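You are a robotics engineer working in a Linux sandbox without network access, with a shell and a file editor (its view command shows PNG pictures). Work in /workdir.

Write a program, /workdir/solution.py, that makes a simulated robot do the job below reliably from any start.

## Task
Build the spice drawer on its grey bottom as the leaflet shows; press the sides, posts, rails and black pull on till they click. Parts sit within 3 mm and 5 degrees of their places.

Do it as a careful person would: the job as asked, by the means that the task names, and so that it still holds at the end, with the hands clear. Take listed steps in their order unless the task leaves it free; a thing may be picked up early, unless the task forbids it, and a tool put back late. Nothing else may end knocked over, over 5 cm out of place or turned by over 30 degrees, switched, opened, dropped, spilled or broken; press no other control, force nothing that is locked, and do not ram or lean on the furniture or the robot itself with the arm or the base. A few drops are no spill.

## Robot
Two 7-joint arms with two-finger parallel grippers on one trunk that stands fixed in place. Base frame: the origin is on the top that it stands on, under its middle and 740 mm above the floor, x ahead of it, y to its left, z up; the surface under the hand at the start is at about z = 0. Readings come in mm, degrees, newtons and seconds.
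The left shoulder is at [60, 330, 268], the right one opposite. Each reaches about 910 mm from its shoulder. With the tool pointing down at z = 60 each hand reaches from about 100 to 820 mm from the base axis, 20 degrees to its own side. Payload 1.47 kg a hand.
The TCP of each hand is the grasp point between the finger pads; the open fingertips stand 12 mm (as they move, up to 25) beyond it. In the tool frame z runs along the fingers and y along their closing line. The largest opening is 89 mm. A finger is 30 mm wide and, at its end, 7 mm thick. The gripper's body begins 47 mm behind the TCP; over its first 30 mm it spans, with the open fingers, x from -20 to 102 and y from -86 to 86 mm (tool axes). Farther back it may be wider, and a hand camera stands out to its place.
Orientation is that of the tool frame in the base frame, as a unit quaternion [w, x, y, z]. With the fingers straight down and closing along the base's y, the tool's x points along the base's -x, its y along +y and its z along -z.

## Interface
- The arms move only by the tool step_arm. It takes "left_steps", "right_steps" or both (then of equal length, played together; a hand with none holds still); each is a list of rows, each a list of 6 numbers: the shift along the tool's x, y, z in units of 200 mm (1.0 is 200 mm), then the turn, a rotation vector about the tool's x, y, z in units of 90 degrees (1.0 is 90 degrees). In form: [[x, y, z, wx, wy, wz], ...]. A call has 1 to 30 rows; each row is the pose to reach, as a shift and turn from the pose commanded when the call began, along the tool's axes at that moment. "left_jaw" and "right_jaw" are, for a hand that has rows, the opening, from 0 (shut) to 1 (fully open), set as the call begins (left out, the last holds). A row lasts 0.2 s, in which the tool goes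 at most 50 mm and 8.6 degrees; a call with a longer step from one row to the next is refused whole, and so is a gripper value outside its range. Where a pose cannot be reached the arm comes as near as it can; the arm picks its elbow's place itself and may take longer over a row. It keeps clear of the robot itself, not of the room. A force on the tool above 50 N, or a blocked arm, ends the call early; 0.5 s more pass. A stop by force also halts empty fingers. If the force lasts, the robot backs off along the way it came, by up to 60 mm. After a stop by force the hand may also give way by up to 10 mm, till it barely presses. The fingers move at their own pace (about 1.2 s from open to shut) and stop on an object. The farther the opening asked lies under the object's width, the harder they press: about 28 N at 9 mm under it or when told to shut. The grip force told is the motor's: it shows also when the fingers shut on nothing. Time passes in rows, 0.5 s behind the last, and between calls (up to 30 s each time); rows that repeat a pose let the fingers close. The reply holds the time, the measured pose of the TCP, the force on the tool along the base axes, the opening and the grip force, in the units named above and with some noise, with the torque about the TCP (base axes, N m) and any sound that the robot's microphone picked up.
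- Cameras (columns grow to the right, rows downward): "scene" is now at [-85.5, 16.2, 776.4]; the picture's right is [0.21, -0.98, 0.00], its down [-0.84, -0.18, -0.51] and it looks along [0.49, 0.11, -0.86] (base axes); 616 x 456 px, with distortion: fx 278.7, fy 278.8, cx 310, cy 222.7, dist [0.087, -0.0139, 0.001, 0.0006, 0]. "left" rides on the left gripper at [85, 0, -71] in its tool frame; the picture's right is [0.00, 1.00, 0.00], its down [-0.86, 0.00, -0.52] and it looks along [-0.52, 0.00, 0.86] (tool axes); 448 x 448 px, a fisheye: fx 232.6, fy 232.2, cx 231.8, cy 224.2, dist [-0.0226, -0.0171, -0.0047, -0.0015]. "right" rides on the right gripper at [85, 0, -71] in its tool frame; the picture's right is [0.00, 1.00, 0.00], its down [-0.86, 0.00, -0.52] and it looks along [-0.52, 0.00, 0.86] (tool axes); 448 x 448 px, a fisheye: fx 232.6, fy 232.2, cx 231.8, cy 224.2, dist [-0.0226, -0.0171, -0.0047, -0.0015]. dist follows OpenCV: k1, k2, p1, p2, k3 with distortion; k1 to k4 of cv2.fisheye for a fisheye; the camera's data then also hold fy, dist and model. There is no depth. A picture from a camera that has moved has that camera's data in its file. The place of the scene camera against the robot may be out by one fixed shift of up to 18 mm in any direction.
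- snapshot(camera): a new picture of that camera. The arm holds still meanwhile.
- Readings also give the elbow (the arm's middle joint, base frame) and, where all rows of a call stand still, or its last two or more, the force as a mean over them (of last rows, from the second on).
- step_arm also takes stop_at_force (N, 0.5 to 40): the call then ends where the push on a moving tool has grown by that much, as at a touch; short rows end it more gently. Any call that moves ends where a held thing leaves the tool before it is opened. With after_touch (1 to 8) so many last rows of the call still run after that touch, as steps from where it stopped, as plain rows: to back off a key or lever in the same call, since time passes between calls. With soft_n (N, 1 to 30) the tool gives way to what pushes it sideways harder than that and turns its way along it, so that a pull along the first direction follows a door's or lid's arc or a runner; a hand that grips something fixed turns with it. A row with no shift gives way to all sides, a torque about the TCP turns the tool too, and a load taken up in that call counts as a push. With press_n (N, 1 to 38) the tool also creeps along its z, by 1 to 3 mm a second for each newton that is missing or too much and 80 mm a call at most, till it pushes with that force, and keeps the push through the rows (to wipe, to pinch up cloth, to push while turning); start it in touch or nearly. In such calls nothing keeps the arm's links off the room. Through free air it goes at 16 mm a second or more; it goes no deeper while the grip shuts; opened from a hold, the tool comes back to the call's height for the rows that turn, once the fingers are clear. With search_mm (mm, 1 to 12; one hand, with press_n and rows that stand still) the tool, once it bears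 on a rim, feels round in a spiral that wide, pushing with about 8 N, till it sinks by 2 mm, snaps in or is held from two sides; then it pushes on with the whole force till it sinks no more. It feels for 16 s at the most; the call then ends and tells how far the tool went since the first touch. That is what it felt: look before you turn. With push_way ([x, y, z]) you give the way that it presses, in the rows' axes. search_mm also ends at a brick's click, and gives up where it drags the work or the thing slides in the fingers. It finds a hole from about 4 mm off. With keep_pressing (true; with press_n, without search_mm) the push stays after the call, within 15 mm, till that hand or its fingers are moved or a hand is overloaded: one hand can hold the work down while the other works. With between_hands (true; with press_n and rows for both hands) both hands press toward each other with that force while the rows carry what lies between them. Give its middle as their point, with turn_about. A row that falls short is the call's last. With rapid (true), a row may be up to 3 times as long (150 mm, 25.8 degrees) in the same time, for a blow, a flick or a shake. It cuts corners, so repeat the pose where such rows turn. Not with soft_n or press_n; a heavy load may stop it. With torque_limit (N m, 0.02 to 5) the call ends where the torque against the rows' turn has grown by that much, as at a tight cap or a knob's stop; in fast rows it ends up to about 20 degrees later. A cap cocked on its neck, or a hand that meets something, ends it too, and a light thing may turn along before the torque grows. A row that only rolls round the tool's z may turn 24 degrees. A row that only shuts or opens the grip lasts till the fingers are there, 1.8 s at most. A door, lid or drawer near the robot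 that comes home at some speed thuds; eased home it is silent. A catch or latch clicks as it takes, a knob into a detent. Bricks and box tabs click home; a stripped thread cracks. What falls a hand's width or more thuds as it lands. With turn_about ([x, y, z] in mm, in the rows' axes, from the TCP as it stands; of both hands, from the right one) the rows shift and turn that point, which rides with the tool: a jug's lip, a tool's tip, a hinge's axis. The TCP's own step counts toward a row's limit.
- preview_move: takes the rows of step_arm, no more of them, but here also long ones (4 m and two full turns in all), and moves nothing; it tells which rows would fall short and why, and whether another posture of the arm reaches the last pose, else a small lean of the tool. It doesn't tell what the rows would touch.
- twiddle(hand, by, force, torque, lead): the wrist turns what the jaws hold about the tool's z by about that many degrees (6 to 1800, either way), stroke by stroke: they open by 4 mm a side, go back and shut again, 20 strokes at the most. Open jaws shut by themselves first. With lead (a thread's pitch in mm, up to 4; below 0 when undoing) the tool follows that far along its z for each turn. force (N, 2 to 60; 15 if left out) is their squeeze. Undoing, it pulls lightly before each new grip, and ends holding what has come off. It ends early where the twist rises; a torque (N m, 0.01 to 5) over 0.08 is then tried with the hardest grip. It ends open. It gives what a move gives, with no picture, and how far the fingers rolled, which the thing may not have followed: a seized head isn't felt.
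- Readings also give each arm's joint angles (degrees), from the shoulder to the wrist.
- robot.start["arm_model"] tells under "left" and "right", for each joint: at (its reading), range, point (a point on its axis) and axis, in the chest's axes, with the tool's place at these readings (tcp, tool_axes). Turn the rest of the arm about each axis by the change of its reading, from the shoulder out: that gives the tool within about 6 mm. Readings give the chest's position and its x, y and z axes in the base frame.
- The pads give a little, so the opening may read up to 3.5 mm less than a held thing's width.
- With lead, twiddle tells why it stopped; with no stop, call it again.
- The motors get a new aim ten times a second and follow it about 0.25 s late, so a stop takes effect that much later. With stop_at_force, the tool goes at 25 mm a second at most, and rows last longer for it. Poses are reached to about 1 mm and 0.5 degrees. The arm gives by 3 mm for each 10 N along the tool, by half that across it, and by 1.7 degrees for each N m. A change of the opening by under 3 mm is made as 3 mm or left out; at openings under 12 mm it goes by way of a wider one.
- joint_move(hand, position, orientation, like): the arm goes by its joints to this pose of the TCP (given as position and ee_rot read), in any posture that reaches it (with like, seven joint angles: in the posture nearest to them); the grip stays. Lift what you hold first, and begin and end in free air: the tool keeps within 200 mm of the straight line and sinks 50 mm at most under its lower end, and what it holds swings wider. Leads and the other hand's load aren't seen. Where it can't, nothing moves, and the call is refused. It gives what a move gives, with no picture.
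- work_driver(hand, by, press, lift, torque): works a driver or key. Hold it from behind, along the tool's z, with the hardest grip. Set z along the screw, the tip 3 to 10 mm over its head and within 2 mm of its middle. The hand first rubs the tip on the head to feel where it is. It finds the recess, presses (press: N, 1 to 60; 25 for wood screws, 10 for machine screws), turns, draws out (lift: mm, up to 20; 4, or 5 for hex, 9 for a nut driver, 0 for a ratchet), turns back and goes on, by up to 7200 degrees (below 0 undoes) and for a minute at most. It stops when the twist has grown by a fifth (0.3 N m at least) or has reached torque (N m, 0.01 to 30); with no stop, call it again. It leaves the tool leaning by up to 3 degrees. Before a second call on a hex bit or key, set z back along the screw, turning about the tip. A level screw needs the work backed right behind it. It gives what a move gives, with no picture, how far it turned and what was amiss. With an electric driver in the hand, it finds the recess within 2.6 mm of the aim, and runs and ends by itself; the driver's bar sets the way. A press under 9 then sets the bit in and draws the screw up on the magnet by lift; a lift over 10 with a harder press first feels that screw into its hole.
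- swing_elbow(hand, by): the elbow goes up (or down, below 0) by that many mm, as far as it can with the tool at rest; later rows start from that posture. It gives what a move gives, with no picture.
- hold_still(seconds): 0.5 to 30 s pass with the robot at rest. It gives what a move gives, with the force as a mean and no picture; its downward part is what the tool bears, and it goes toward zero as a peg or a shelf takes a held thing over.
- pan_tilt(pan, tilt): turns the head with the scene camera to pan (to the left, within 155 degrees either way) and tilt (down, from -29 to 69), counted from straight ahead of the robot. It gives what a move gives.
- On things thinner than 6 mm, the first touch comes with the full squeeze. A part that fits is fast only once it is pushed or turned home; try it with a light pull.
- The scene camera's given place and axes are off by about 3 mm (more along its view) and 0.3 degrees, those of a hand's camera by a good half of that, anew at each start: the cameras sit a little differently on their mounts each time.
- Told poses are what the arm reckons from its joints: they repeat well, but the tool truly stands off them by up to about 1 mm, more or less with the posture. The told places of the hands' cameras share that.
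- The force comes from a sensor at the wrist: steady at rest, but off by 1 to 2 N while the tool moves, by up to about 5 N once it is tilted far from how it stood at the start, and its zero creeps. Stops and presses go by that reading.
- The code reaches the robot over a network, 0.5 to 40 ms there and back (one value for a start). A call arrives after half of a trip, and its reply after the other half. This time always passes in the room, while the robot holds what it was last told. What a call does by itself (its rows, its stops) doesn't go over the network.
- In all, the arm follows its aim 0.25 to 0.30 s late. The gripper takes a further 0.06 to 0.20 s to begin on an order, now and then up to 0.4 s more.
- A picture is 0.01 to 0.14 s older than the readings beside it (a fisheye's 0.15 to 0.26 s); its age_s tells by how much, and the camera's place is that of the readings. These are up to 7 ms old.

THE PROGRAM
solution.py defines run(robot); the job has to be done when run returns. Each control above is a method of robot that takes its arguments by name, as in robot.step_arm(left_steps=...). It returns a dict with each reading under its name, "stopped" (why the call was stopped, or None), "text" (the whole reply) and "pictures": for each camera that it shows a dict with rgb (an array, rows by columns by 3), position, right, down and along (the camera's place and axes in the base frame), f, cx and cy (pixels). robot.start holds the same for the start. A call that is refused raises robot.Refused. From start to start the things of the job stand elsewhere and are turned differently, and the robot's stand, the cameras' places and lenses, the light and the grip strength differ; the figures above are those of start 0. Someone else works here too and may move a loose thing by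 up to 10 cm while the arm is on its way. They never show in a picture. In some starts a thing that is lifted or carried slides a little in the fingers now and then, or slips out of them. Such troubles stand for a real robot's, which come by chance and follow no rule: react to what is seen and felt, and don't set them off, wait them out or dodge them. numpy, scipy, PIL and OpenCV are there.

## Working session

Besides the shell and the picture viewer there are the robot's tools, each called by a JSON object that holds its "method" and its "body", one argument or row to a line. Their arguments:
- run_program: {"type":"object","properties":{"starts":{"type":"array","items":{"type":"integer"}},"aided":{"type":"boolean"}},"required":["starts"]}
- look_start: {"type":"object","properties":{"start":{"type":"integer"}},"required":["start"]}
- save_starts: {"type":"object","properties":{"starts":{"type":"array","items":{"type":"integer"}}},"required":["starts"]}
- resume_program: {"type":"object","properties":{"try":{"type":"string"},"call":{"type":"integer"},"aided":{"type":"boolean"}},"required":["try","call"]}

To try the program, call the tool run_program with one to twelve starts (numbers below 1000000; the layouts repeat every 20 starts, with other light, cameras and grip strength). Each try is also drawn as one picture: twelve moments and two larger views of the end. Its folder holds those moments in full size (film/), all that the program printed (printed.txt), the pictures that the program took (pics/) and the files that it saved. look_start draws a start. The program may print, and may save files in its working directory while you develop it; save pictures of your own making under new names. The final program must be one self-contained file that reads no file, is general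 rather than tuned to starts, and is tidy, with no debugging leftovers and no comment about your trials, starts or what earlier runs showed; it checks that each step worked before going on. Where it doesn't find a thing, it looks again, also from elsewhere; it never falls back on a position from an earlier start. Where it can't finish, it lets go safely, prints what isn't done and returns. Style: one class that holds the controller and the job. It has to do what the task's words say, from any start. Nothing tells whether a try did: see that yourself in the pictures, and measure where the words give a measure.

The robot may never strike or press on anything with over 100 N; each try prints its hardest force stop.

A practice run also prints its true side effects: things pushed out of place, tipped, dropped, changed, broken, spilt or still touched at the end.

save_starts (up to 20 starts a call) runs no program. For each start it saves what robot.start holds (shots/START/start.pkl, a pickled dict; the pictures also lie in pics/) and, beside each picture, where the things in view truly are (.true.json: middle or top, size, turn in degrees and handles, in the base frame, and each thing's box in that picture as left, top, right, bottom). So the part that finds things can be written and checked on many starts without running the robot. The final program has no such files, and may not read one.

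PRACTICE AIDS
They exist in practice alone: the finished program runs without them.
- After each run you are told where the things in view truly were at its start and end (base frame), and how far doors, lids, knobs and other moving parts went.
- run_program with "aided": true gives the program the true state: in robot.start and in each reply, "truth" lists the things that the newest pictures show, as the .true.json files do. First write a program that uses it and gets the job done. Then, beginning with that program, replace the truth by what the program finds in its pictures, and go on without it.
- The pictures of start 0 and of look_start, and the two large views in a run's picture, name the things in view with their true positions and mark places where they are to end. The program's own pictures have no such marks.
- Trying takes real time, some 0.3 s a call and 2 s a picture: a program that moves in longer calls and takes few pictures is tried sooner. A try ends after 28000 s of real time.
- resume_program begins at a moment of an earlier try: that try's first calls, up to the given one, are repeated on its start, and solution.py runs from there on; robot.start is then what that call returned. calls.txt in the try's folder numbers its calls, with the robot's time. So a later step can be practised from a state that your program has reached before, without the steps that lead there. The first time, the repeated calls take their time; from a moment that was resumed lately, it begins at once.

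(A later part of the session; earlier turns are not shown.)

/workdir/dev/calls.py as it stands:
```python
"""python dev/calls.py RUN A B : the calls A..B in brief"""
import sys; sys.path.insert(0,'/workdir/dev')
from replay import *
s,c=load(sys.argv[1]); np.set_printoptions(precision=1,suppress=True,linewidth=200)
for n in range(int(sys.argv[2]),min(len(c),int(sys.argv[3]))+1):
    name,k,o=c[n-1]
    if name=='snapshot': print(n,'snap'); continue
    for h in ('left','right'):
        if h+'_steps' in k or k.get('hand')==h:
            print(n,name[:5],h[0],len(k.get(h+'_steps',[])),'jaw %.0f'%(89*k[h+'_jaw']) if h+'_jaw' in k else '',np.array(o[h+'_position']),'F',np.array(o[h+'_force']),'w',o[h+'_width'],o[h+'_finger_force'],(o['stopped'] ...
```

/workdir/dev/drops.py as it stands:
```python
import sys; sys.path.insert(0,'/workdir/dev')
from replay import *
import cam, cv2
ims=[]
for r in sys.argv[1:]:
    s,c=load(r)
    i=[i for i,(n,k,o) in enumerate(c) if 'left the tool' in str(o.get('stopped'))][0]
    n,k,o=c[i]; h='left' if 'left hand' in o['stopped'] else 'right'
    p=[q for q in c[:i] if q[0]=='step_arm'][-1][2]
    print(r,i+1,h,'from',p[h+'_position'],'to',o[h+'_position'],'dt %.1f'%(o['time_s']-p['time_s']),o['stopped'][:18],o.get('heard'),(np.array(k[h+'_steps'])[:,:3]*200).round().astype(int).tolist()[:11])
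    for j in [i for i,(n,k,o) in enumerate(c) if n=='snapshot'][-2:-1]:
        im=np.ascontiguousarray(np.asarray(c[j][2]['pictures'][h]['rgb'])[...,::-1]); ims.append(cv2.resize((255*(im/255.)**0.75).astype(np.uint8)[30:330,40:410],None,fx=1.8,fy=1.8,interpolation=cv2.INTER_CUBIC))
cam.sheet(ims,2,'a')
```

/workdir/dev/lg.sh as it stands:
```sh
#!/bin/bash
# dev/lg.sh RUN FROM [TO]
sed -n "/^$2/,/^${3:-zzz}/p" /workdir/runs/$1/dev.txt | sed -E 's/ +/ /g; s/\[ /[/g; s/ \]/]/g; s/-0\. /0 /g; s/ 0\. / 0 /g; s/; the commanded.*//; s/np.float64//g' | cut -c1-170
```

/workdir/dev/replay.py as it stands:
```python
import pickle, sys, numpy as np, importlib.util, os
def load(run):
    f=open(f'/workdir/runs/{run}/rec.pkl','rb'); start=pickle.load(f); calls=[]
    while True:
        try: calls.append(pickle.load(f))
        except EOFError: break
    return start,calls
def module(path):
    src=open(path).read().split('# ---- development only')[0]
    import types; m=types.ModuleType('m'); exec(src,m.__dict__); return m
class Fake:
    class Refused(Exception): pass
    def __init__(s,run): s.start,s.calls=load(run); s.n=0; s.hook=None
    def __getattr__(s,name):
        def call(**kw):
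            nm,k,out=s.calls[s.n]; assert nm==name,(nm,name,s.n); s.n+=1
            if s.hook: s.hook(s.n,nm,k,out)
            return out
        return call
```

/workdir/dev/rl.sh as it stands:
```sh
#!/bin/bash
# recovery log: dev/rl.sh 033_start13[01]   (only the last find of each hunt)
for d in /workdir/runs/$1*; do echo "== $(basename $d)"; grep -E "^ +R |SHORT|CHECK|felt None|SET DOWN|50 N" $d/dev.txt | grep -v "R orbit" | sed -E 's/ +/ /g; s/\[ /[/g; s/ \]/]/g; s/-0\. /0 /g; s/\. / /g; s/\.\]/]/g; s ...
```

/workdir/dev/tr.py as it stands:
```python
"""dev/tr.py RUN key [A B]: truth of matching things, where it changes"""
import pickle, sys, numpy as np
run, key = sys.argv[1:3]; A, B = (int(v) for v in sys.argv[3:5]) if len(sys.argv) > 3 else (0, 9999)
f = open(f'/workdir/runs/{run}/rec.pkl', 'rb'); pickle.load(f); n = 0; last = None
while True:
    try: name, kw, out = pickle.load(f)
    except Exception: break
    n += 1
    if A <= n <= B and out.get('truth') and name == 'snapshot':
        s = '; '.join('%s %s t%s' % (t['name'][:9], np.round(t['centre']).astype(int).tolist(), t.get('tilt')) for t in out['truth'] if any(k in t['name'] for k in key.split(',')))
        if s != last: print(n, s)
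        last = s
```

```bash
cd /workdir; for s in 034_start43 038_start65 039_start68 043_start88 043_start87; do bash dev/rl.sh $s; cat runs/$s/printed.txt; done; python dev/drops.py 027_start57 034_start43 039_start68 2>&1 | cut -c1-330
```

```text
== 034_start43
 retrieve post 1 #415
 found [-47 -254 -11 -16 -3 -90] 0.42 e[-0.9 -1.3 -0] tilt 90 (9) | grasp #476 c9.4 w 10 open 31 depth 9 lean 3 tilt 7 | snatch True 9.9 short 1.0 | hang True #488 9.9 | SET DOWN #489 | retrieved False 228 s
The drawer is built.
== 038_start65
 retrieve walnut divider 3 #365
 found [-14 -312 8 0 0 180] 0.53 e[0.2 0.1 1.2] tilt 0 (6) | retrieved False 119 s | felt None | SET DOWN #473
 retrieve walnut divider 3 #490
 found [-13 -311 8 0 0 -0] 0.52 e[0 0.8 0.9] tilt 0 (3) | retrieved False 38 s
 retrieve post 2 #604
 found [142 -147 -9 116 1 172] 0.57 e[-0.1 1.2 1.8] tilt 90 (3) | grasp #625 c10.8 w 10 open 29 depth 10 lean 11 tilt 12
 STOP stopped in row 7 (right hand): the force on the tool passed its limit at 50 N (the readings are from after the sto | snatch False 28.8 short 41.9
 found [142 -147 -9 -76 3 -6] 0.54 e[-0.5 1 2.3] tilt 90 (3) | grasp #651 c14.7 w 10 open 23 depth 10 lean 5 tilt 14 | snatch False 22.8 short 32.8
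 found [141 -146 -10 -93 -2 -5] 0.54 e[-1 1.4 1.4] tilt 90 (3) | drag #675 [11 -8 -0] c3.4 tilt 4
 found [142 -150 -11 -68 -1 -6] 0.63 e[0.2 1.1 0.4] tilt 89 (3) | drag #701 [11 -34 0] c5.6 tilt 1
 found [159 -162 -16 -89 -24 -177] 0.49 e[4.5 1.1 1] tilt 48 (9) | grasp #768 c17.2 w 10 open 30 depth 8 lean 0 tilt 24 | snatch False 30.0 short 26.6
 found [158 -162 -17 -39 -27 -175] 0.47 e[3.6 1 0.4] tilt 48 (3) | drag #792 [-3 -14 0] c19.4 tilt 1
 found [164 -160 -13 75 -7 34] 0.49 e[3.5 2.1 7.8] tilt 66 (3) | grasp #818 c7.5 w 10 open 22 depth 21 lean 6 tilt 3 | snatch True 9.6 short -0.1 | hang True #830 9.6 | SET DOWN #832 | retrieved False 526 s
The drawer is built.
== 039_start68
 retrieve post 1 #381
 found [-90 -251 -9 -159 0 -49] 0.54 e[0.7 0 1.5] tilt 90 (3) | grasp #402 c17.5 w 10 open 31 depth 8 lean 0 tilt 16 | snatch False 30.7 short 1.8
 found [-83 -245 -11 -133 1 -48] 0.64 e[0.6 -1.2 0.4] tilt 90 (3) | grasp #428 c13.3 w 10 open 26 depth 9 lean 0 tilt 1 | snatch True 9.6 short -0.2 | hang True #440 9.6 | SET DOWN #442 | retrieved False 164 s | felt None | felt None | SET DOWN #817
 retrieve pull #837
 found [-86 -404 0 -1 0 -0] 0.55 None (3) | retrieved False 34 s | felt None | felt None | SET DOWN #1050
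 retrieve pull #1069
 found [-84 -404 0 0 0 0] 0.59 None (5) | retrieved False 100 s
The drawer is built.
== 043_start88
 DROPPED left side #30 [6 4 -57 -7 -2 2]
 retrieve left side #30
 found [-16 145 2 68 -1 0] 0.53 e[-0.6 -3.9 1.9] tilt 67 (3) | drag #51 [9 -27 -0] c7.3 tilt 3
 found [-13 172 6 89 0 16] 0.60 e[1.1 -4.6 0.6] tilt 88 (3) | grasp #77 c1.9 w 56 open 73 depth 13 lean 0 tilt 1 | snatch True 56.0 short -0.5 | hang True #89 14.0 | in hand [-1.1 -4.8 -0.6 1.2 -0.1 -0.4] 0.53 | take_over True #106 14.0  | SET DOWN #108
 found [-18 190 24 0 0 0] 0.56 e[-0.1 0.6 5.5] tilt 0 (3) | retrieved False 286 s | felt None
 DROPPED walnut divider 2 #513 [4 2 -61 9 -3 4]
 retrieve walnut divider 2 #513
 found [-14 -269 17 6 1 -3] 0.53 e[-0.3 0 -0] tilt 6 (3) | grasp #534 c0.8 w 6 open 27 depth 21 lean 0 tilt 6 | snatch False 26.7 short -0.5
 found [-13 -267 15 0 1 -3] 0.45 e[-0.2 0.3 2.2] tilt 3 (6) | grasp #582 c3.8 w 6 open 27 depth 20 lean 0 tilt 1 | snatch True 6.0 short 0.2 | SET DOWN #586
 found [-18 -272 7 0 0 -1] 0.48 e[-0.2 0 0.5] tilt 0 (3) | retrieved False 289 s
 DROPPED walnut divider 3 #679 [-2 -9 -145 0 0 3]
 retrieve walnut divider 3 #679
 found [-20 -301 18 0 0 -3] 0.53 e[0.1 0.2 -1.1] tilt 0 (3) | grasp #700 c0.7 w 6 open 28 depth 19 lean 0 tilt 0 | snatch True 6.0 short -0.4 | SET DOWN #704
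 found [-19 -312 8 0 0 -0] 0.47 e[0.3 0.1 0.6] tilt 0 (3) | retrieved False 132 s
 retrieve post 2 #827
 found [89 -153 -10 3 -13 -115] 0.62 e[0.4 0.7 1.3] tilt 90 (3) | drag #848 [15 -12 0] c22.0 tilt 8
 found [91 -156 -11 80 -3 65] 0.57 e[0 0.5 0.5] tilt 90 (3) | drag #874 [15 -7 -0] c39.8 tilt 7
 found [90 -155 -10 -60 2 -110] 0.60 e[0.6 0.1 1.1] tilt 90 (3) | grasp #900 c45.3 w 10 open 20 depth 6 lean 0 tilt 2 | snatch False 20.0 short 8.8
 found [90 -155 -11 -93 -5 -107] 0.60 e[0 0.4 0.2] tilt 90 (3) | drag #924 [10 -6 0] c33.7 tilt 1
 found [95 -156 -10 83 3 74] 0.65 e[0.4 0.8 0.5] tilt 90 (3) | grasp #950 c45.0 w 10 open 31 depth 5 lean 0 tilt 7 | snatch False 30.8 short 3.2
 found [95 -157 -10 -80 -1 -105] 0.63 e[0.5 0.3 1] tilt 90 (3) | drag #976 [-1 -3 -0] c40.3 tilt 2
 found [95 -157 -10 73 1 74] 0.66 e[0.3 0.1 0.6] tilt 90 (3) | drag #1002 [17 -5 0] c30.8 tilt 1
 found [95 -157 -10 49 1 79] 0.62 e[0.4 0.3 0.8] tilt 90 (6) | grasp #1048 c41.8 w 10 open 22 depth 4 lean 0 tilt 27 | snatch False 22.0 short 2.1
 found [95 -157 -11 52 2 79] 0.60 e[0.7 0.4 0.2] tilt 90 (9) | drag #1114 [3 -4 0] c35.1 tilt 7
 found [92 -157 -10 69 3 82] 0.62 e[-0.1 0.2 1] tilt 90 (12) | drag #1200 [3 6 -0] c15.0 tilt 4
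 found [94 -155 -11 107 6 81] 0.57 e[-0.3 2.1 -0.1] tilt 90 (12) | drag #1286 [0 0 0] c35.1 tilt 7
 found [94 -156 -11 56 5 81] 0.63 e[-0.3 0 0.3] tilt 90 (18) | drag #1412 [0 6 -0] c16.3 tilt 6
The drawer is not finished: the post 2 cannot be picked up. Parts that are not in: post 2, post 3, post 4, left rail, right rail, pull.
== 043_start87
 retrieve right side #58
 found [-18 -190 25 0 0 0] 0.59 e[-1.1 0.1 6] tilt 0 (3) | retrieved False 37 s
 DROPPED post 1 #417 [1 2 -60 -9 -2 -3]
 retrieve post 1 #417
 found [5 -407 -6 -61 -18 -12] 0.61 e[-0.9 0.8 2] tilt 109 (3) | grasp #438 c11.3 w 10 open 25 depth 10 lean 0 tilt 22 | snatch True 9.9 short 0.7 | hang True #450 9.9 | SET DOWN #452 | retrieved False 93 s
 DROPPED right rail #677 [-3 5 -50 5 -2 4]
 retrieve right rail #677
 found [-70 -446 -9 -83 0 -13] 0.57 e[-1.4 0.8 1.2] tilt 90 (3) | grasp #698 c5.3 w 13 open 33 depth 9 lean 0 tilt 7 | snatch True 12.8 short 0.0 | hang True #710 12.1 | in hand [0.9 0.5 1.1 -1.5 0.2 -179.9] 0.48 | take_over True #727 12.1 reversed | SET DOWN #729
 found [-20 -252 3 -2 0 0] 0.58 e[-1.9 -0.3 -0.4] tilt 0 (3) | retrieved False 172 s
 DROPPED pull #818 [-2 1 -50 6 -1 2]
 retrieve pull #818
 found [-89 -379 3 -90 1 0] 0.51 None (3) | grasp #839 c0.7 w 14 open 36 depth 19 lean 0 tilt 1 | snatch True 14.1 short 3.8 | hang True #851 38.1 | in hand [-1.6 0.5 0.7 -1.9 0.4 -0.8] 0.52 | take_over True #868 37.6  | SET DOWN #870
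 found [-77 -403 1 -3 0 -0] 0.52 None (3) | retrieved False 176 s
 retrieve pull #968
 found [-128 -3 103 70 -1 -90] 0.54 None (3) | grasp #989 c2.3 w 14 open 35 depth 22 lean 0 tilt 20 | snatch False 34.8 short -0.4
 found [-128 -3 102 68 -1 -90] 0.55 None (6) | grasp #1035 c4.2 w 14 open 36 depth 22 lean 0 tilt 22 | snatch False 36.1 short 0.2
 found [-128 -2 102 69 0 -90] 0.56 None (6) | grasp #1081 c5.7 w 14 open 36 depth 21 lean 0 tilt 21 | snatch False 36.1 short -0.3
 found [-291 15 -18 72 0 -66] 0.44 None (4)
 STOP stopped in row 14 (right hand): the force on the tool passed its limit at 50 N (the readings are from after the st
 STOP stopped in row 4 (right hand): the force on the tool passed its limit at 50 N (the readings are from after the sto
The drawer is not finished: the right hand cannot get to its place. Parts that are not in: pull.
027_start57 532 left from [440.7, 434.7, 74.7] to [408.3, 172.8, 152.7] dt 2.6 stopped in row 11  None [[0, 0, -39], [0, 0, -78], [0, 0, -118], [-5, 44, -118], [-11, 87, -118], [-16, 131, -118], [-21, 174, -118], [-27, 218, -118], [-32, 261, -118], [-32, 261, -78], [-32, 261, -78]]
034_start43 415 right from [406.1, -285.3, 75.3] to [291.9, 6.4, 193.5] dt 2.5 stopped in row 10  thud [[0, 0, -40], [0, 0, -79], [0, 0, -119], [-17, -43, -119], [-34, -86, -119], [-51, -129, -119], [-68, -172, -119], [-85, -215, -119], [-101, -258, -119], [-118, -301, -119], [-118, -301, -78]]
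039_start68 381 right from [355.1, -235.9, 75.5] to [255.3, 22.7, 192.3] dt 2.4 stopped in row 10  thud [[0, 0, -39], [0, 0, -78], [0, 0, -117], [-17, -43, -117], [-33, -86, -117], [-50, -129, -117], [-67, -172, -117], [-84, -215, -117], [-100, -258, -117], [-117, -301, -117], [-117, -301, -78]]
```

```bash
cd /workdir; bash dev/lg.sh 043_start81 "walnut divider 2" | grep -v "R orbit" | head -75
```

```text
walnut divider 2 1243.0 #794
 fit locate [0.47 -0.12 -0.06 0 0. 0.09] 0.72 50
 TRUE walnut divider [0.3 0.3 -29.3] tilt 5
 fit see_drawer [-0.01 -0.4 0.05 -0.01 0.02 0.03] 0.87 343
 fit see_drawer [-0.03 -0.03 0.03 0 0 0.02] 0.87 164
 heard pop 1260.0
 heard snap 1260.7
 heard pop 1261.4
 #811 insert err [-0.32 -0.24 -0.22 -0.32 -0.16 -0.18] [0 -0.6 -0.1]
 #812 g56 aim -3.0 0.0 0.0 6.0 -1.1 | is -3.1 0.1 0.0 6.3 -0.6 | F -0.3 0.0 -0.0 0.1 -0.0
 #813 g56 aim -3.1 0.0 0.0 6.0 -3.3 | is -2.7 0.1 -0.0 5.6 -2.9 | F -0.9 0.0 0.0 -0.3 0.4
 #814 g56 aim -3.3 0.0 0.0 6.0 -5.5 | is -3.5 0.4 0.3 5.9 -5.3 | F -0.6 0.2 0.3 -0.2 0.1
 #815 g56 aim 0.1 0.0 0.0 -1.1 -5.5 | is -1.1 -0.1 0.5 0.5 -5.8 | F -3.8 0.1 -0.1 -0.4 -0.5
 #816 g56 aim -0.8 0.0 0.0 -3.3 -5.5 | is -1.3 0.0 -0.1 -3.7 -5.4 | F -1.9 0.0 -0.1 0.1 -0.2
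 #817 g56 aim -1.3 0.0 0.0 -5.5 -5.5 | is -1.1 0.2 0.1 -5.6 -5.6 | F -1.8 0.0 -0.2 -0.1 0.7
 #819 g45 aim 0.0 0.0 0.0 -1.1 -1.1 | is -0.4 0.0 -0.0 -0.7 -0.7 | F 0.0 -0.1 0.4 0.4 0.2
 #820 g45 aim 0.0 0.0 0.1 -3.3 -3.3 | is -0.4 0.0 -0.0 -3.3 -3.3 | F -0.6 -0.0 0.2 -0.2 0.3
 #821 g45 aim -0.1 0.0 0.1 -5.5 -5.5 | is -0.2 -0.3 -0.3 -5.8 -5.8 | F -0.6 0.0 0.1 -0.2 0.2
 #823 g22.5 aim 0.0 0.0 0.0 -1.1 -1.1 | is -0.2 -0.0 -0.1 -0.5 -0.7 | F -0.1 0.0 0.0 0.8 0.2
 #824 g22.5 aim -0.0 0.0 0.0 -3.3 -3.3 | is -0.0 0.2 0.3 -0.9 -1.7 | F 1.8 -0.6 -0.2 3.4 -0.3
 #825 g22.5 aim 0.4 0.8 0.8 -1.1 -1.1 | is -0.1 0.3 0.4 -0.3 -1.2 | F -2.1 -0.5 -1.4 2.1 -2.7
 #826 g22.5 aim -0.1 0.7 0.3 -2.2 -2.2 | is -0.2 0.5 0.5 -0.4 -1.5 | F 0.9 -0.6 -1.4 3.7 -1.4
 #827 g22.5 aim 0.1 1.6 1.6 -1.1 -1.1 | is -0.2 0.8 1.0 -0.7 -1.5 | F -0.6 -0.9 -1.9 4.0 -3.0
 #828 g22.5 aim -0.0 1.4 0.9 -2.2 -2.2 | is -0.2 0.8 1.0 -0.9 -1.7 | F 1.2 -0.6 -1.2 4.6 -1.9
 #829 g22.5 aim 0.3 0.4 0.4 -1.1 -1.1 | is -0.2 0.7 0.9 -0.4 -1.5 | F 0.1 -0.4 -1.0 3.5 -2.3
 #830 g22.5 aim 0.3 0.3 0.1 -2.2 -2.2 | is -0.2 0.8 0.7 -0.5 -1.6 | F -0.0 0.2 0.4 3.7 -1.9
 #831 g22.5 aim 0.3 -0.6 -0.6 -1.1 -1.1 | is -0.4 0.6 0.3 -0.4 -1.3 | F -0.4 0.6 0.7 4.1 -3.1
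 #832 g22.5 aim 0.2 -0.5 -0.4 -2.2 -2.2 | is -0.4 0.4 0.1 -0.5 -1.4 | F 0.2 0.8 1.0 4.5 -2.2
 #833 g22.5 aim 0.3 -1.4 -1.4 -1.1 -1.1 | is -0.2 0.1 -0.1 -0.1 -1.4 | F -0.6 1.3 1.4 3.9 -2.9
 #834 g22.5 aim 0.1 -1.0 -0.9 -2.2 -2.2 | is 0.1 0.0 -0.2 -0.2 -1.5 | F -0.1 1.0 1.3 4.1 -2.0
 #835 g22.5 aim 0.1 -0.7 -0.5 -3.3 -3.3 | is 0.1 0.1 -0.2 -0.6 -1.9 | F 1.8 0.6 -0.3 4.8 -0.3
 #836 g22.5 aim 0.5 -2.2 -2.2 -1.1 -1.1 | is 0.1 -0.1 -0.5 -0.2 -1.4 | F -1.3 1.6 2.7 3.9 -3.1
 #837 g22.5 aim 0.2 -1.7 -1.2 -2.2 -2.2 | is 0.2 -0.2 -0.3 -0.4 -1.6 | F 0.2 2.1 0.6 4.6 -2.0
 #838 g22.5 aim 0.3 -0.9 -1.1 -3.3 -3.3 | is 0.3 -0.6 -0.4 -0.7 -1.9 | F 1.2 1.3 -0.5 4.3 0.3
 #839 g22.5 aim 0.6 -1.0 -1.0 -1.1 -1.1 | is 0.2 -0.4 -0.8 -0.2 -1.5 | F 0.2 1.0 0.4 4.0 -2.5
 #840 g22.5 aim 0.6 -0.7 -1.0 -2.2 -2.2 | is 0.2 -0.4 -0.8 -0.3 -1.5 | F 0.2 0.8 -0.1 3.4 -2.2
 #841 g22.5 aim 0.7 -0.5 -1.0 -3.3 -3.3 | is 0.1 -0.3 -0.4 -1.1 -1.6 | F -0.3 0.2 -0.4 4.3 -1.0
 #842 g22.5 aim 0.6 0.0 0.0 -1.1 -1.1 | is 0.1 -0.1 -0.5 -0.0 -1.5 | F -2.5 0.3 -0.4 2.9 -2.5
 #843 g22.5 aim -0.0 0.0 -0.1 -2.2 -2.2 | is 0.1 0.0 -0.4 -0.1 -1.6 | F 0.2 -0.2 -0.8 4.1 -1.3
 #844 g22.5 aim 0.0 1.0 1.0 -1.1 -1.1 | is -0.4 0.1 0.3 -0.7 -1.5 | F 1.0 -0.9 -1.3 4.2 -2.5
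 #845 g22.5 aim 0.3 0.7 0.6 -2.2 -2.2 | is -0.5 0.1 0.4 -0.7 -1.7 | F -0.8 -0.7 -0.9 4.2 -1.6
 #846 g22.5 aim 0.1 2.0 2.0 -1.1 -1.1 | is -0.6 0.5 0.8 -0.7 -1.5 | F -0.8 -0.9 -2.8 4.5 -2.4
 #847 g22.5 aim -0.1 1.8 1.0 -2.2 -2.2 | is -0.4 0.9 0.8 -0.9 -1.8 | F 0.6 -2.1 -0.3 3.9 -0.4
 #848 g22.5 aim 0.0 2.8 2.8 -1.1 -1.1 | is -0.5 0.9 0.9 -0.5 -1.4 | F -1.3 -1.1 -2.8 4.1 -2.8
 #849 g22.5 aim -0.3 2.5 1.8 -2.2 -2.2 | is -0.4 0.9 0.9 -0.5 -1.7 | F -0.9 -1.1 -2.2 4.4 -0.6
 #850 g22.5 aim -0.5 1.6 1.6 -1.1 -1.1 | is -0.6 0.9 1.0 -0.6 -1.5 | F 0.1 -0.8 -2.3 4.2 -1.5
 #851 g22.5 aim -0.5 1.4 0.8 -2.2 -2.2 | is -0.4 0.9 1.0 -0.8 -1.5 | F -0.2 -0.6 -1.1 4.1 -0.6
 #852 g22.5 aim -0.6 0.4 0.4 -1.1 -1.1 | is -0.6 1.0 1.0 -0.4 -1.3 | F -0.1 -0.2 -1.2 3.7 -2.1
 #853 g22.5 aim -0.6 -0.8 -0.8 -1.1 -1.1 | is -0.6 0.7 0.7 -0.5 -0.9 | F 1.2 0.2 0.9 4.0 -2.8
 #854 g22.5 aim -0.3 -0.8 -0.5 -2.2 -2.2 | is -0.6 0.6 0.5 -0.6 -1.2 | F 0.7 0.7 1.0 4.1 -2.2
 #855 g22.5 aim -0.1 -2.0 -2.0 -1.1 -1.1 | is -0.2 0.3 -0.2 -0.1 -1.1 | F -0.2 1.7 1.6 3.6 -2.9
 #856 g22.5 aim -0.2 -1.4 -1.5 -2.2 -2.2 | is -0.2 0.3 -0.2 -0.2 -1.2 | F 0.2 1.6 0.8 4.0 -1.9
 #857 g22.5 aim -0.1 -0.9 -1.3 -3.3 -3.3 | is -0.3 0.2 -0.3 -1.0 -1.4 | F 0.2 0.8 1.6 4.1 -0.5
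 #858 g22.5 aim -0.1 -3.0 -3.0 -1.1 -1.1 | is -0.4 -0.2 -0.4 -0.3 -0.9 | F -0.8 2.4 2.7 3.6 -3.1
 #859 g22.5 aim -0.3 -2.1 -2.0 -2.2 -2.2 | is -0.3 -0.4 -0.4 -0.5 -1.1 | F -0.6 2.1 1.2 4.0 -2.2
 #860 g22.5 aim -0.4 -1.4 -1.7 -3.3 -3.3 | is -0.3 -0.2 -0.3 -0.7 -1.3 | F 0.4 1.8 0.6 4.4 -0.7
 #861 g22.5 aim -0.3 -1.5 -1.5 -1.1 -1.1 | is -0.4 0.0 -0.6 -0.2 -0.8 | F -0.7 1.5 1.8 4.1 -3.5
 #862 g22.5 aim -0.5 -1.0 -0.9 -2.2 -2.2 | is -0.4 -0.1 -0.4 -0.6 -1.1 | F 1.1 0.6 0.2 4.2 -1.4
 #863 g22.5 aim -0.2 0.0 0.0 -1.1 -1.1 | is -0.6 -0.1 -0.2 -0.3 -1.1 | F 0.8 -0.3 -0.7 3.3 -1.6
 #864 g22.5 aim -0.0 1.5 1.5 -1.1 -1.1 | is -0.8 0.1 0.2 -0.1 -0.9 | F -1.0 -0.9 -1.7 3.3 -2.7
 #865 g22.5 aim -0.3 1.2 0.9 -2.2 -2.2 | is -0.9 0.6 0.9 -0.5 -1.0 | F -0.2 -1.5 -1.6 3.7 -1.7
 #866 g22.5 aim -0.3 0.7 0.4 -3.3 -3.3 | is -0.8 0.7 0.9 -0.9 -1.3 | F 1.7 -1.4 -1.4 4.2 -0.1
 felt None grip [28. 0 -11.19 0 -6.12 0.]
 heard pop 1305.4
 NOT HOLDING in present 8.8
 NOT HOLDING in fit_part 8.8
 R retrieve walnut divider 2 #868
 R lay_down #868
 STOP stopped in row 22 (right hand): the force on the tool changed by as much as was asked
 R found [-28. -259. 18. 0 0. -0.] share 0.55 err [-0.4 -0.1 -0.8] tilt 0
 R found [-28. -259. 18. 0 0 -180.] share 0.56 err [-0.7 -0.1 -0.5] tilt 0
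 R found [-28. -259. 19. 0 0 0.] share 0.56 err [-0.4 -0.2 -0.4] tilt 0
 R grasp #896 cost 0.6 w 6 open 27 depth 20 lean 0 tilt 0
 R snatch True 6.0 short -0.0
 R hang True #908 6.0
```

```bash
cd /workdir; bash dev/lg.sh 043_start87 "pull" | sed -n '/retrieved False/,$p' | grep -v "R orbit" | head -110 | cut -c1-130
```

```text
 R retrieved False 176 s
FASTEN 8 1249.0 #912
 fastened True 8
 fit locate [0.52 -0.66 -0.14 0 0. -0.09] 0.74 32
 TRUE oak drawer front [-1.1 -0.8 -92.7] tilt 1
 fit see_drawer [-0.03 0.46 -0.22 -0.01 -0.01 0.14] 0.79 408
 fit see_drawer [0.04 -0.15 0 0 0. 0.] 0.73 48
 #929 insert err [0 -0.29 0.18 -0.24 0.41 -0.02] [-0.5 0.1 -0.6]
 #931 press [0.2 0.1 -1.4] [0.7 -0.5 0.8]
 #932 press [-0.2 -0.9 -3.6] [1.3 -0.4 1.1]
 #933 press [0.2 -1. -6.5] [0.9 -0.1 0.8]
 #934 press [0. -1. -9.] [0.8 0.2 0.5]
 heard pop 1301.9
 #935 press [0.1 -0.6 -11.7] [0.4 0.7 0.3]
 felt [0.63 0.13 0 0. 0 -0.] grip [10.22 0 3.83 0 0 0.]
 #937 press [0.1 0.3 1.2] [0. -0.8 5.]
 #938 press [-0.1 0.4 0.6] [-0.1 0.4 12.2]
 #939 press [-0.1 0.4 0.1] [0. -0.6 17.6]
 push_home pull (45,) 0
 #944 press [-0.1 -0.1 -2.1] [0 0.2 0.5]
 #945 press [-0.2 0.1 -3.2] [0.4 0.6 2.2]
 #946 press [-0.5 -0.2 -3.5] [1. 0.4 8.2]
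 #947 press [-0.3 -0.1 -4.1] [0.1 -0.3 13.6]
 #948 press [-0.4 -0.1 -4.3] [0.6 -1.1 19.8]
 #949 press [-0.5 0 -4.4] [-0.6 -2.9 28.2]
 #950 press [-0.5 -0.1 -4.4] [-0.3 -1. 32.4]
 #951 press [-0.7 0 -4.5] [0.3 -4.2 40.8]
 #952 press [-0.7 0 -4.5] [-0.6 -1.7 43.6]
 #953 press [-0.8 0 -4.5] [0.9 -2. 45.4]
 push_home pull (45,) 0
 #957 press [-0.5 0.3 -1.9] [0.4 0.2 -0.1]
 #958 press [-0.5 0.3 -3.3] [-0.3 1.2 1.8]
 #959 press [-0.4 0.2 -3.6] [-0.4 0.7 6.1]
 #960 press [-0.2 -0.1 -4.] [-0.3 0.1 12.3]
 #961 press [-0.3 0 -4.2] [-0.1 -1. 19.9]
 #962 press [-0.3 0 -4.3] [-1.7 -2.8 28.]
 #963 press [-0.4 0 -4.4] [-1.3 -2.4 33.1]
 #964 press [-0.5 0 -4.4] [-0.9 -1.4 40.1]
 #965 press [-0.5 0 -4.4] [-1. -1.1 42.9]
 #966 press [-0.6 0 -4.4] [-0.5 -1.5 45.5]
 R retrieve pull #968
 R found [-128. -2. 103. 70. -1. -90.] share 0.54 None
 R found [-128. -3. 103. 70. -1. -90.] share 0.55 None
 R found [-128. -3. 103. 70. -1. -90.] share 0.54 None
 R grasp #989 cost 2.3 w 14 open 35 depth 22 lean 0 tilt 20
 R snatch False 34.8 short -0.4
 R found [-126. -2. 101. 61. -1. -89.] share 0.57 None
 R found [-128. 0 100. 68. 0 -90.] share 0.44 None
 R found [-128. 1. 100. 68. 0 -90.] share 0.44 None
 R found [-128. -2. 101. 68. 0 -90.] share 0.42 None
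 R found [-128. -2. 101. 68. 0 -90.] share 0.44 None
 R found [-128. -3. 102. 68. -1. -90.] share 0.55 None
 R grasp #1035 cost 4.2 w 14 open 36 depth 22 lean 0 tilt 22
 R snatch False 36.1 short 0.2
 R found [-127. 1. 100. 61. 1. -90.] share 0.57 None
 R found [-128. 0 101. 68. 0 -90.] share 0.44 None
 R found [-127. 0 101. 68. 0 -90.] share 0.44 None
 R found [-128. 1. 100. 68. 0 -90.] share 0.45 None
 R found [-128. -2. 101. 68. 0 -90.] share 0.47 None
 R found [-128. -2. 102. 69. 0 -90.] share 0.56 None
 R grasp #1081 cost 5.7 w 14 open 36 depth 21 lean 0 tilt 21
 R snatch False 36.1 short -0.3
 R found [-126. 3. 101. -61. -1. 90.] share 0.58 None
 R found [-128. -2. 101. 67. 0 -90.] share 0.45 None
 R found [-128. -2. 101. 67. 0 -90.] share 0.45 None
 R found [-291. 15. -18. 72. 0 -66.] share 0.44 None
 heard pop, snap 1834.5
 STOP stopped in row 14 (right hand): the force on the tool passed its limit at 50 N (the readings are from after the stop)
 heard snap 1838.1
 STOP stopped in row 4 (right hand): the force on the tool passed its limit at 50 N (the readings are from after the stop)
```

```bash
cd /workdir; python dev/calls.py 043_start81 800 811 | cut -c1-220; python dev/calls.py 043_start81 865 870 | cut -c1-220; python dev/tr.py 043_start81 side,walnut,oak\ div,back,front 795 880 | cut -c1-400 | head -20
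```

```text
800 step_ r 2  [ 383.8 -152.4   67.5] F [ 0.3 -0.7  0.7] w 6.0 27.3  
801 step_ r 16  [352.6  91.3 149.2] F [-0.3 -0.9  0.2] w 6.0 27.6  
802 snap
803 step_ r 1  [372.4  94.1 144.3] F [ 0.3 -0.5  0.4] w 6.0 27.4  
804 step_ r 1  [372.5  94.2 145. ] F [ 0.5 -0.8  0.5] w 6.0 27.0  
805 step_ r 1  [372.2  94.5 142. ] F [ 0.3 -1.   0.3] w 6.0 27.2  
806 step_ r 1  [372.5  94.  139.3] F [ 0.5 -1.1  0.3] w 6.0 27.3  
807 step_ r 1  [372.4  94.  137.3] F [ 1.  -1.6  0.5] w 6.0 27.3  
808 step_ r 1  [372.6  94.  135. ] F [ 1.  -1.1  0.6] w 6.0 27.1  pop
809 step_ r 1  [372.3  93.4 131.8] F [ 0.4 -2.5  0.7] w 6.0 27.4  snap
810 step_ r 1  [371.7  94.8 129.4] F [ 0.3 -0.6  0.5] w 6.0 27.2  pop
811 step_ r 1  [371.7  94.4 126.9] F [ 0.3 -1.4  0.3] w 6.0 27.1  
865 step_ r 1  [372.9  95.1  86.5] F [-2.8 -1.2  2.3] w 6.0 27.0  
866 step_ r 1  [373.   95.1  86.2] F [-2.5 -3.1  4.4] w 6.0 27.5  
867 step_ r 8  [373.1  95.2 146.3] F [-0.5 -1.4 -8.9] w 6.5 27.8  pop
868 step_ r 5  [364.3  88.8 150.8] F [13.9 -3.7 -6.5] w 8.8 27.6  
869 step_ l 2  [339.6 500.4 280.4] F [ 0.8 -0.1  0.2] w 19.9 0.1  
870 step_ r 3  [356.9  92.5 276.2] F [ 0.7 -0.8  0.1] w 6.0 27.5  
796 drawer ba [491, 120, 59] t0; oak drawe [242, 120, 74] t1; oak divid [372, 62, 54] t0; oak divid [372, 120, 54] t0; oak divid [372, 179, 54] t0; walnut di [428, 120, 54] t0; walnut di [355, -152, 38] t0; walnut di [355, -192, 38] t0; left draw [373, 244, 54] t0; right dra [373, -4, 54] t0
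802 drawer ba [491, 120, 59] t0; oak drawe [242, 120, 74] t1; oak divid [372, 62, 54] t0; oak divid [372, 120, 54] t0; oak divid [372, 179, 54] t0; walnut di [428, 120, 54] t0; walnut di [350, 120, 128] t5; walnut di [355, -192, 38] t0; left draw [373, 244, 54] t0; right dra [373, -4, 54] t0
879 drawer ba [475, 88, 75] t89; oak drawe [222, 106, 73] t3; oak divid [375, 35, 34] t90; oak divid [374, 141, 34] t90; oak divid [345, 142, 66] t95; walnut di [381, 91, 66] t94; walnut di [345, -139, 50] t0; walnut di [355, -192, 38] t0; left draw [367, 212, 61] t21; right dra [340, -45, 31] t77
```

View /workdir/runs/043_start81/film.png

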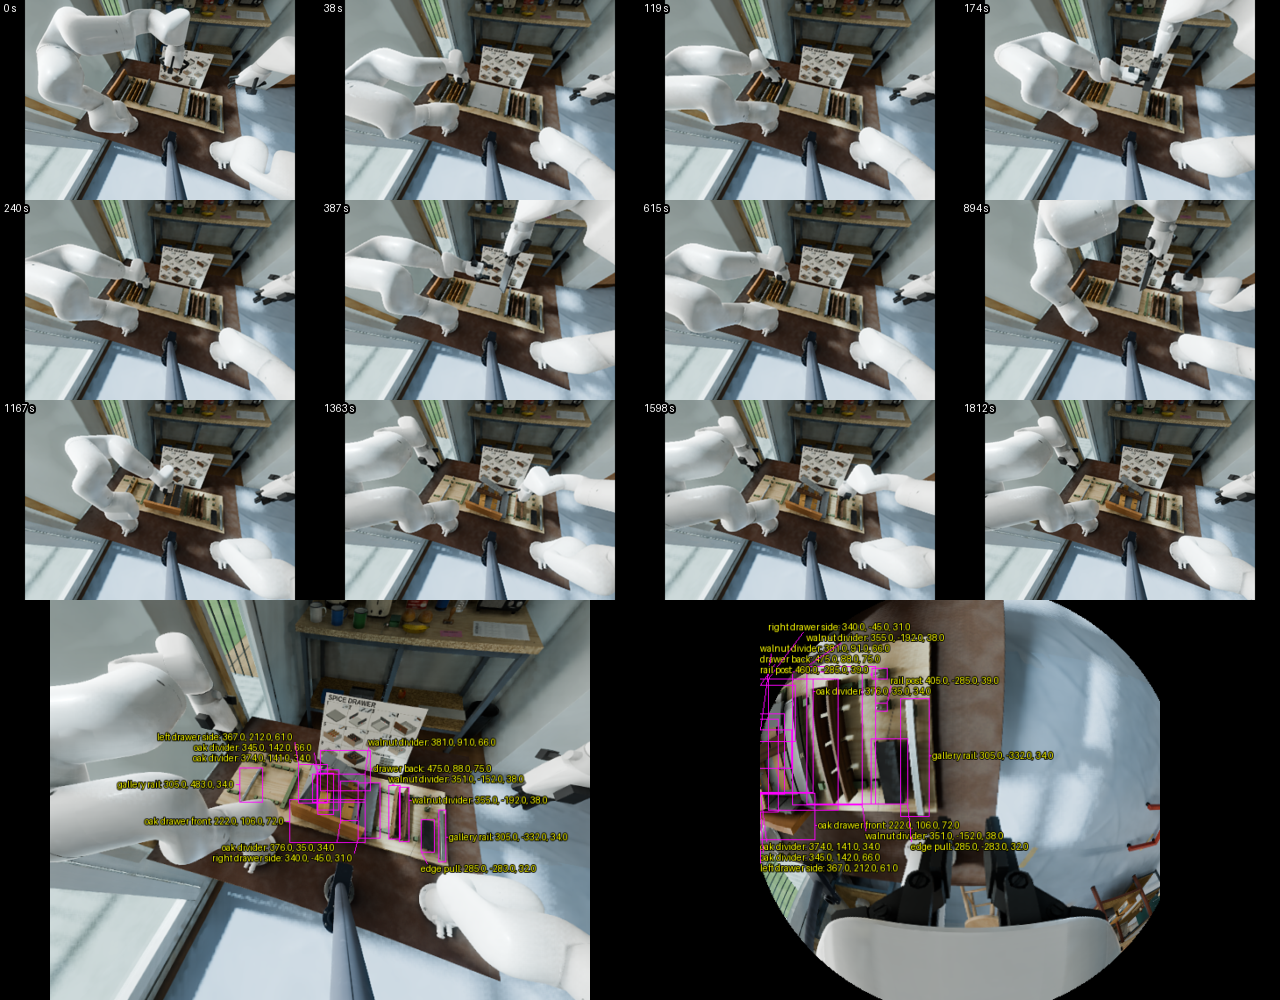

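```bash
cd /workdir; head -c 900 dev/sl.py; echo; for d in runs/0{25,26,27,28,29,3,4}*; do [ -f $d/dev.txt ] || continue; awk -v d=$(basename $d) '/^[a-zF]/ {if (line) print line, "|", ev; line=""; ev=""; name=$1" "$2" "$3} /TRUE/ { if ($NF>=2 && !line) {s=$0; sub(/.*\[/,"[",s); gsub(/ +/," ",s); line=d" "name" "s} } line && /SLID/ {ev=ev" slid"$4} line && /felt None/ {ev=ev" FAIL"} line && /SET DOWN/ {ev=ev" regrip"} line && /heard.*pop/ {ev=ev" P"} line && /heard.*snap/ {ev=ev" S"} line && /felt \[/ {ev=ev" ok"} END {if (line) print line, "|", ev}' $d/dev.txt; done | grep -v " pull " | cut -c1-150
```

```text
import glob,re,sys,numpy as np,collections
nom={'side':(0,0,-32.3),'back':(0,0,-28),'front':(0,-8.8,-51.5),'oak':(0,0,-22.5),'walnut':(0,0,-22.5),'post':(0,0,-20),'rail':(0,0,-6.5),'pull':(0,0,-7.2)}
N=collections.Counter(); 
for d in sorted(glob.glob(sys.argv[1])):
    name=None; out=[]; first=False; L=open(d+'/dev.txt').read().split('\n'); n=0
    for i,l in enumerate(L):
        if re.match(r'[a-z]',l) and '#' in l: name=re.sub(r' [\d.]+ #.*','',l); first=True
        if 'DROPPED' in l or 'retrieve' in l: first=False
        m=re.match(r'\s+TRUE (.*) \[(.*)\] tilt (\w+)',l)
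        if m and first:
            first=False; k=next(k for k in ('side','back','front','oak','walnut','post','rail','pull') if k in name)
            if k not in m[1].replace('oak drawer','') : continue
            e=np.array(m[2].split(),float)-nom[k]; N[k]+=1; n+=1
            if abs(e[0])>3 or abs(e[2])>2.5 o
025_start42 walnut divider 1 [ 0.2 -0. -26.2] tilt 3 |  slid8.9 ok
025_start42 walnut divider 3 [ -0.1 0.2 -26.8] tilt 4 |  ok
025_start44 front 140.5 #125 [ 4.2 -8.8 -50.8] tilt 12 |  FAIL FAIL regrip ok
025_start45 front 130.9 #112 [ 3.1 -8.6 -42.7] tilt 12 |  FAIL regrip FAIL ok
025_start47 post 1 386.4 [ -1.7 -0.2 -20.2] tilt 2 |  P ok S
025_start50 walnut divider 2 [ 1.4 1.2 -25.3] tilt 2 |  P ok
025_start50 walnut divider 3 [ 0. 1. -26.5] tilt 3 |  ok
027_start57 walnut divider 1 [ -0.4 -0.1 -19.4] tilt 3 |  P ok
027_start57 walnut divider 3 [ -0.1 -0.4 -26.1] tilt 3 |  ok
027_start58 walnut divider 1 [ 0.1 -0.4 -25.6] tilt 2 |  slid5.5 ok
027_start60 walnut divider 1 [ -0.1 0. -24.5] tilt 2 |  slid5.8 ok
027_start60 walnut divider 2 [ 0.2 0.4 -25.7] tilt 3 |  slid7.4 P ok
027_start61 walnut divider 1 [ 0.4 1. -25.1] tilt 2 |  slid6.4 P S P P S ok
027_start62 walnut divider 1 [ 0.5 1. -25.7] tilt 3 |  slid7.4 P ok
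033_start137 FASTEN 2 612.1 [ -0.4 0.2 -19.9] tilt 180 |  S ok
034_start144 walnut divider 2 [ 0.7 -0.1 -27.7] tilt 4 |  P ok
034_start144 walnut divider 3 [ 1.1 0.2 -25.9] tilt 2 |  ok
034_start151 post 3 494.5 [ -0.3 -0.3 -20.1] tilt 2 |  ok S
034_start43 FASTEN 1 677.6 [ -0.3 -0.2 -20.1] tilt 180 |  P ok S
034_start48 front 144.5 #122 [ 6.6 -8.4 -51.3] tilt 3 |  P S FAIL FAIL regrip slid5.2
034_start55 front 143.3 #125 [ 8. -8.7 -55.1] tilt 3 |  FAIL FAIL regrip
034_start58 walnut divider 2 [ 0.7 -0.5 -27. ] tilt 3 |  slid9.5 P ok
034_start58 walnut divider 3 [ 0.9 -0. -26.5] tilt 2 |  slid6.1 ok
035_start160 oak divider 1 [ -0.5 0.3 -31.4] tilt 4 |  FAIL regrip slid7.5
035_start160 FASTEN 2 506.5 [ -2. 0.4 -16.1] tilt 4 |  FAIL regrip
035_start160 FASTEN 2 550.6 [ -2.2 0.3 -15.8] tilt 4 |  FAIL regrip slid6.7
035_start160 FASTEN 2 601.5 [ 4.4 -0.2 -15.7] tilt 3 |  FAIL regrip slid18.3
035_start160 FASTEN 2 643.0 [ 9.1 0.2 -16.7] tilt 2 |  FAIL regrip slid6.8
035_start168 FASTEN 2 1174.2 [ 8.3 -0.9 -25.2] tilt 2 |  FAIL FAIL regrip slid4.6
035_start168 FASTEN 2 1308.8 [ 5.6 -0.2 -30.3] tilt 6 |  FAIL FAIL regrip slid14.7
035_start172 FASTEN 1 611.4 [ 0.2 -8.8 -46.8] tilt 2 |  P P S FAIL P S regrip slid11.6
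035_start172 FASTEN 2 1377.8 [ -0.1 0.1 -20. ] tilt 180 |  P ok S
035_start55 FASTEN 2 439.8 [ -0.1 -8.8 -47.2] tilt 2 |  P FAIL S regrip slid4.6
035_start55 walnut divider 1 [ 1. -1.7 -28. ] tilt 4 |  P S P P ok
038_start64 walnut divider 2 [ 0.5 -0.2 -26.1] tilt 2 |  slid8.8 P ok
038_start64 post 2 440.4 [ 0.5 0.1 -26.7] tilt 2 |  slid8.9 ok S
038_start65 FASTEN 0 527.0 [ -0.2 0.5 -29. ] tilt 5 |  P FAIL regrip slid11.3
039_start71 walnut divider 1 [ 0.2 0.3 -25.4] tilt 3 |  slid7.9 ok
039_start74 walnut divider 3 [ 2.3 0.5 -27.6] tilt 4 |  P ok
039_start74 right rail 1188.8 [ 1.6 0.4 -6.8] tilt 3 |  slid5.2 ok S
043_start78 FASTEN 4 923.0 [ -0.3 0.5 -20.3] tilt 180 |  ok S
043_start80 walnut divider 3 [ -0.1 0.2 -25.3] tilt 2 |  slid5.0 P P S ok
043_start81 walnut divider 2 [ 0.3 0.3 -29.3] tilt 5 |  P S P FAIL P regrip
043_start87 walnut divider 2 [ 0.6 0.6 -27.6] tilt 3 |  slid11.1 ok
```

```bash
cd /workdir; for d in runs/039* runs/043_start{78,80,82,87} runs/038* runs/034*; do grep -q "^pull" $d/dev.txt || continue; echo -n "$(basename $d): "; sed -n '/^pull/,$p' $d/dev.txt | awk '/felt \[/ {on=1; s=$0; gsub(/ +/," ",s); sub(/grip.*/,"",s); printf "%s", substr(s,1,18); next} /^FASTEN/ {on=0} on && /press/ {s=$0; gsub(/[][]/," ",s); n=split(s,a," "); last=a[5]"@"a[8]; next} on && /heard|push_home|retrieve/ {if (last) printf " %s", last; last=""; printf " %s", ($1=="heard" ? $2 : $1)} END {print " " last}' | cut -c1-200; done
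```

```text
039_start66:  felt [-0.02 -0.59 0.4@11.9 pop -0.1@20.2 push_home -4.5@25.6 snap -5.3@30.2
039_start67:  felt [-0.49 0.8 0 pop snap -1.2@18.6
039_start68:  felt [ 1.32 -0.1  0.2@18.7 push_home -4.5@26.2 snap -5.4@32.1
039_start69:  felt [ 0.47 0.17  0.4@18.8 push_home -5.3@20.4 snap -5.9@25.8
039_start70:  felt [ 0.16 -0.87 -0.9@18.1 push_home -4.6@17.4 snap -5.5@21.
039_start72:  felt [ 0.06 -0.57 -1.2@15.6 snap -1.7@17.4
039_start73:  felt [ 1.07 -0.09 -0.2@18.1 push_home -4.7@15.1 snap -5.8@19.9
039_start74:  felt [0.83 0.32 0 -1.@17. push_home -5.2@17.1 snap -6.5@22.6
039_start75:  felt [ 1.24 -0.27 -0.2@18.7 push_home -5.4@24.6 snap -6.4@30.2
039_start76:  felt [ 0.02 -0.55 -0.1@19.2 push_home -4.2@12.6 snap -5.2@15.2
039_start77:  felt [ 1.08 -0.45 -0.3@17.8 push_home -5.3@22. snap -6.2@28.6
043_start78:  felt [ 0.8 -0.42  0.@18.2 push_home -4.3@19.1 snap -5.4@26.
043_start80:  felt [ 0.37 -0.34 1.1@5.6 pop 0.1@17.6 push_home -4.7@22.7 snap -5.8@28.4
043_start82:  felt [0.11 0.14 0 pop -0.9@18.7 push_home -5.3@26. snap -6.4@30.6 pop 
043_start87:  felt [ 0.63 0.13  0.1@17.6 push_home -4.5@45.4 push_home -4.4@45.5 R pop, snap 
038_start117:  felt [ 0.73 -0.12 -0.8@18.2 push_home -6.3@19.4 snap -7.4@23.9
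038_start135:  felt [ 0.15 -0.05 0.6@18.9 push_home -4.1@24.4 snap -5.1@28.5
038_start160:  felt [ 0.5 0.06 0 -0.5@18.8 push_home -4.6@23.2 snap -5.7@30.
038_start162:  felt [-0.19 -0.37 -0.5@19.1 push_home -4.6@15.4 snap -5.7@18.6
038_start172:  felt [ 0.39 -0.65 -0.2@17.6 push_home -6.7@16.4 pop -6.9@22.4 pop -7.@26.2 snap -8.1@31.3
038_start32:  felt [-0.13 -1.33 -1.9@17.5 push_home -6.@18.5 snap -7.3@23.
038_start48:  felt [ 0.5 -0.25  0.3@18.1 push_home -4.4@19.9 snap -5.4@25.4
038_start52:  felt [ 0.12 -0.06 -0.4@16.9 snap -0.7@17.9
038_start55:  felt [ 0.12 -0.51 -0.6@18.1 push_home -4.6@15.1 snap -5.9@19.4 pop 
038_start63:  felt [ 0.82 -0.29 0.5@11.6 snap -0.4@21.7
038_start64:  felt [ 0.25 -0.77 0.5@10.5 snap -0.9@19.1 pop 
038_start65:  felt [ 0.91 -0.57 -0.1@17.5 push_home -4.7@28.7 snap -5.8@35.3
034_start140:  felt [-0.21 -0.97 0.9@18.7 push_home -4.@45. push_home -4.2@24.2 snap -5.1@29.1
034_start142:  felt [-0.22 0.06  pop -0.7@19.1 push_home -5.2@21.5 snap -6.2@26.
034_start144:  felt [-0.32 -0.79 0.3@18.3 push_home -3.7@27.7 snap -4.7@33.2 pop 
034_start151:  felt [ 0.05 -0.15 -0.2@18.5 push_home -4.@43.2 push_home -4.3@17.3 snap -5.2@24.
034_start153:  felt [ 0.49 -0.33 -0.8@18.1 push_home -5.8@28.4 snap -6.4@33.
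034_start23:  felt [ 0.82 -0.59 -0.4@19.3 push_home -4.@16.8 snap -5.1@21.9
034_start37:  felt [-0.87 -0.1  -0.7@17.3 push_home -6.1@45.8 push_home -6.@25.7 snap -7.2@31.5
034_start43:  felt [0.51 0.08 0 -0.@17.5 push_home -5.@21.6 snap -5.8@28.2
034_start48:  felt [ 0.05 -0.41 -0.5@17.7 push_home -5.1@19.6 snap -6.2@24.3
034_start57:  felt [ 0.39 -0.26 0.4@19.6 push_home -5.1@21.8 snap -5.9@25.1 pop 
034_start58:  felt [ 0.39 -0.3  -0.7@19. push_home -4.9@23.9 snap -6.@28.2
```

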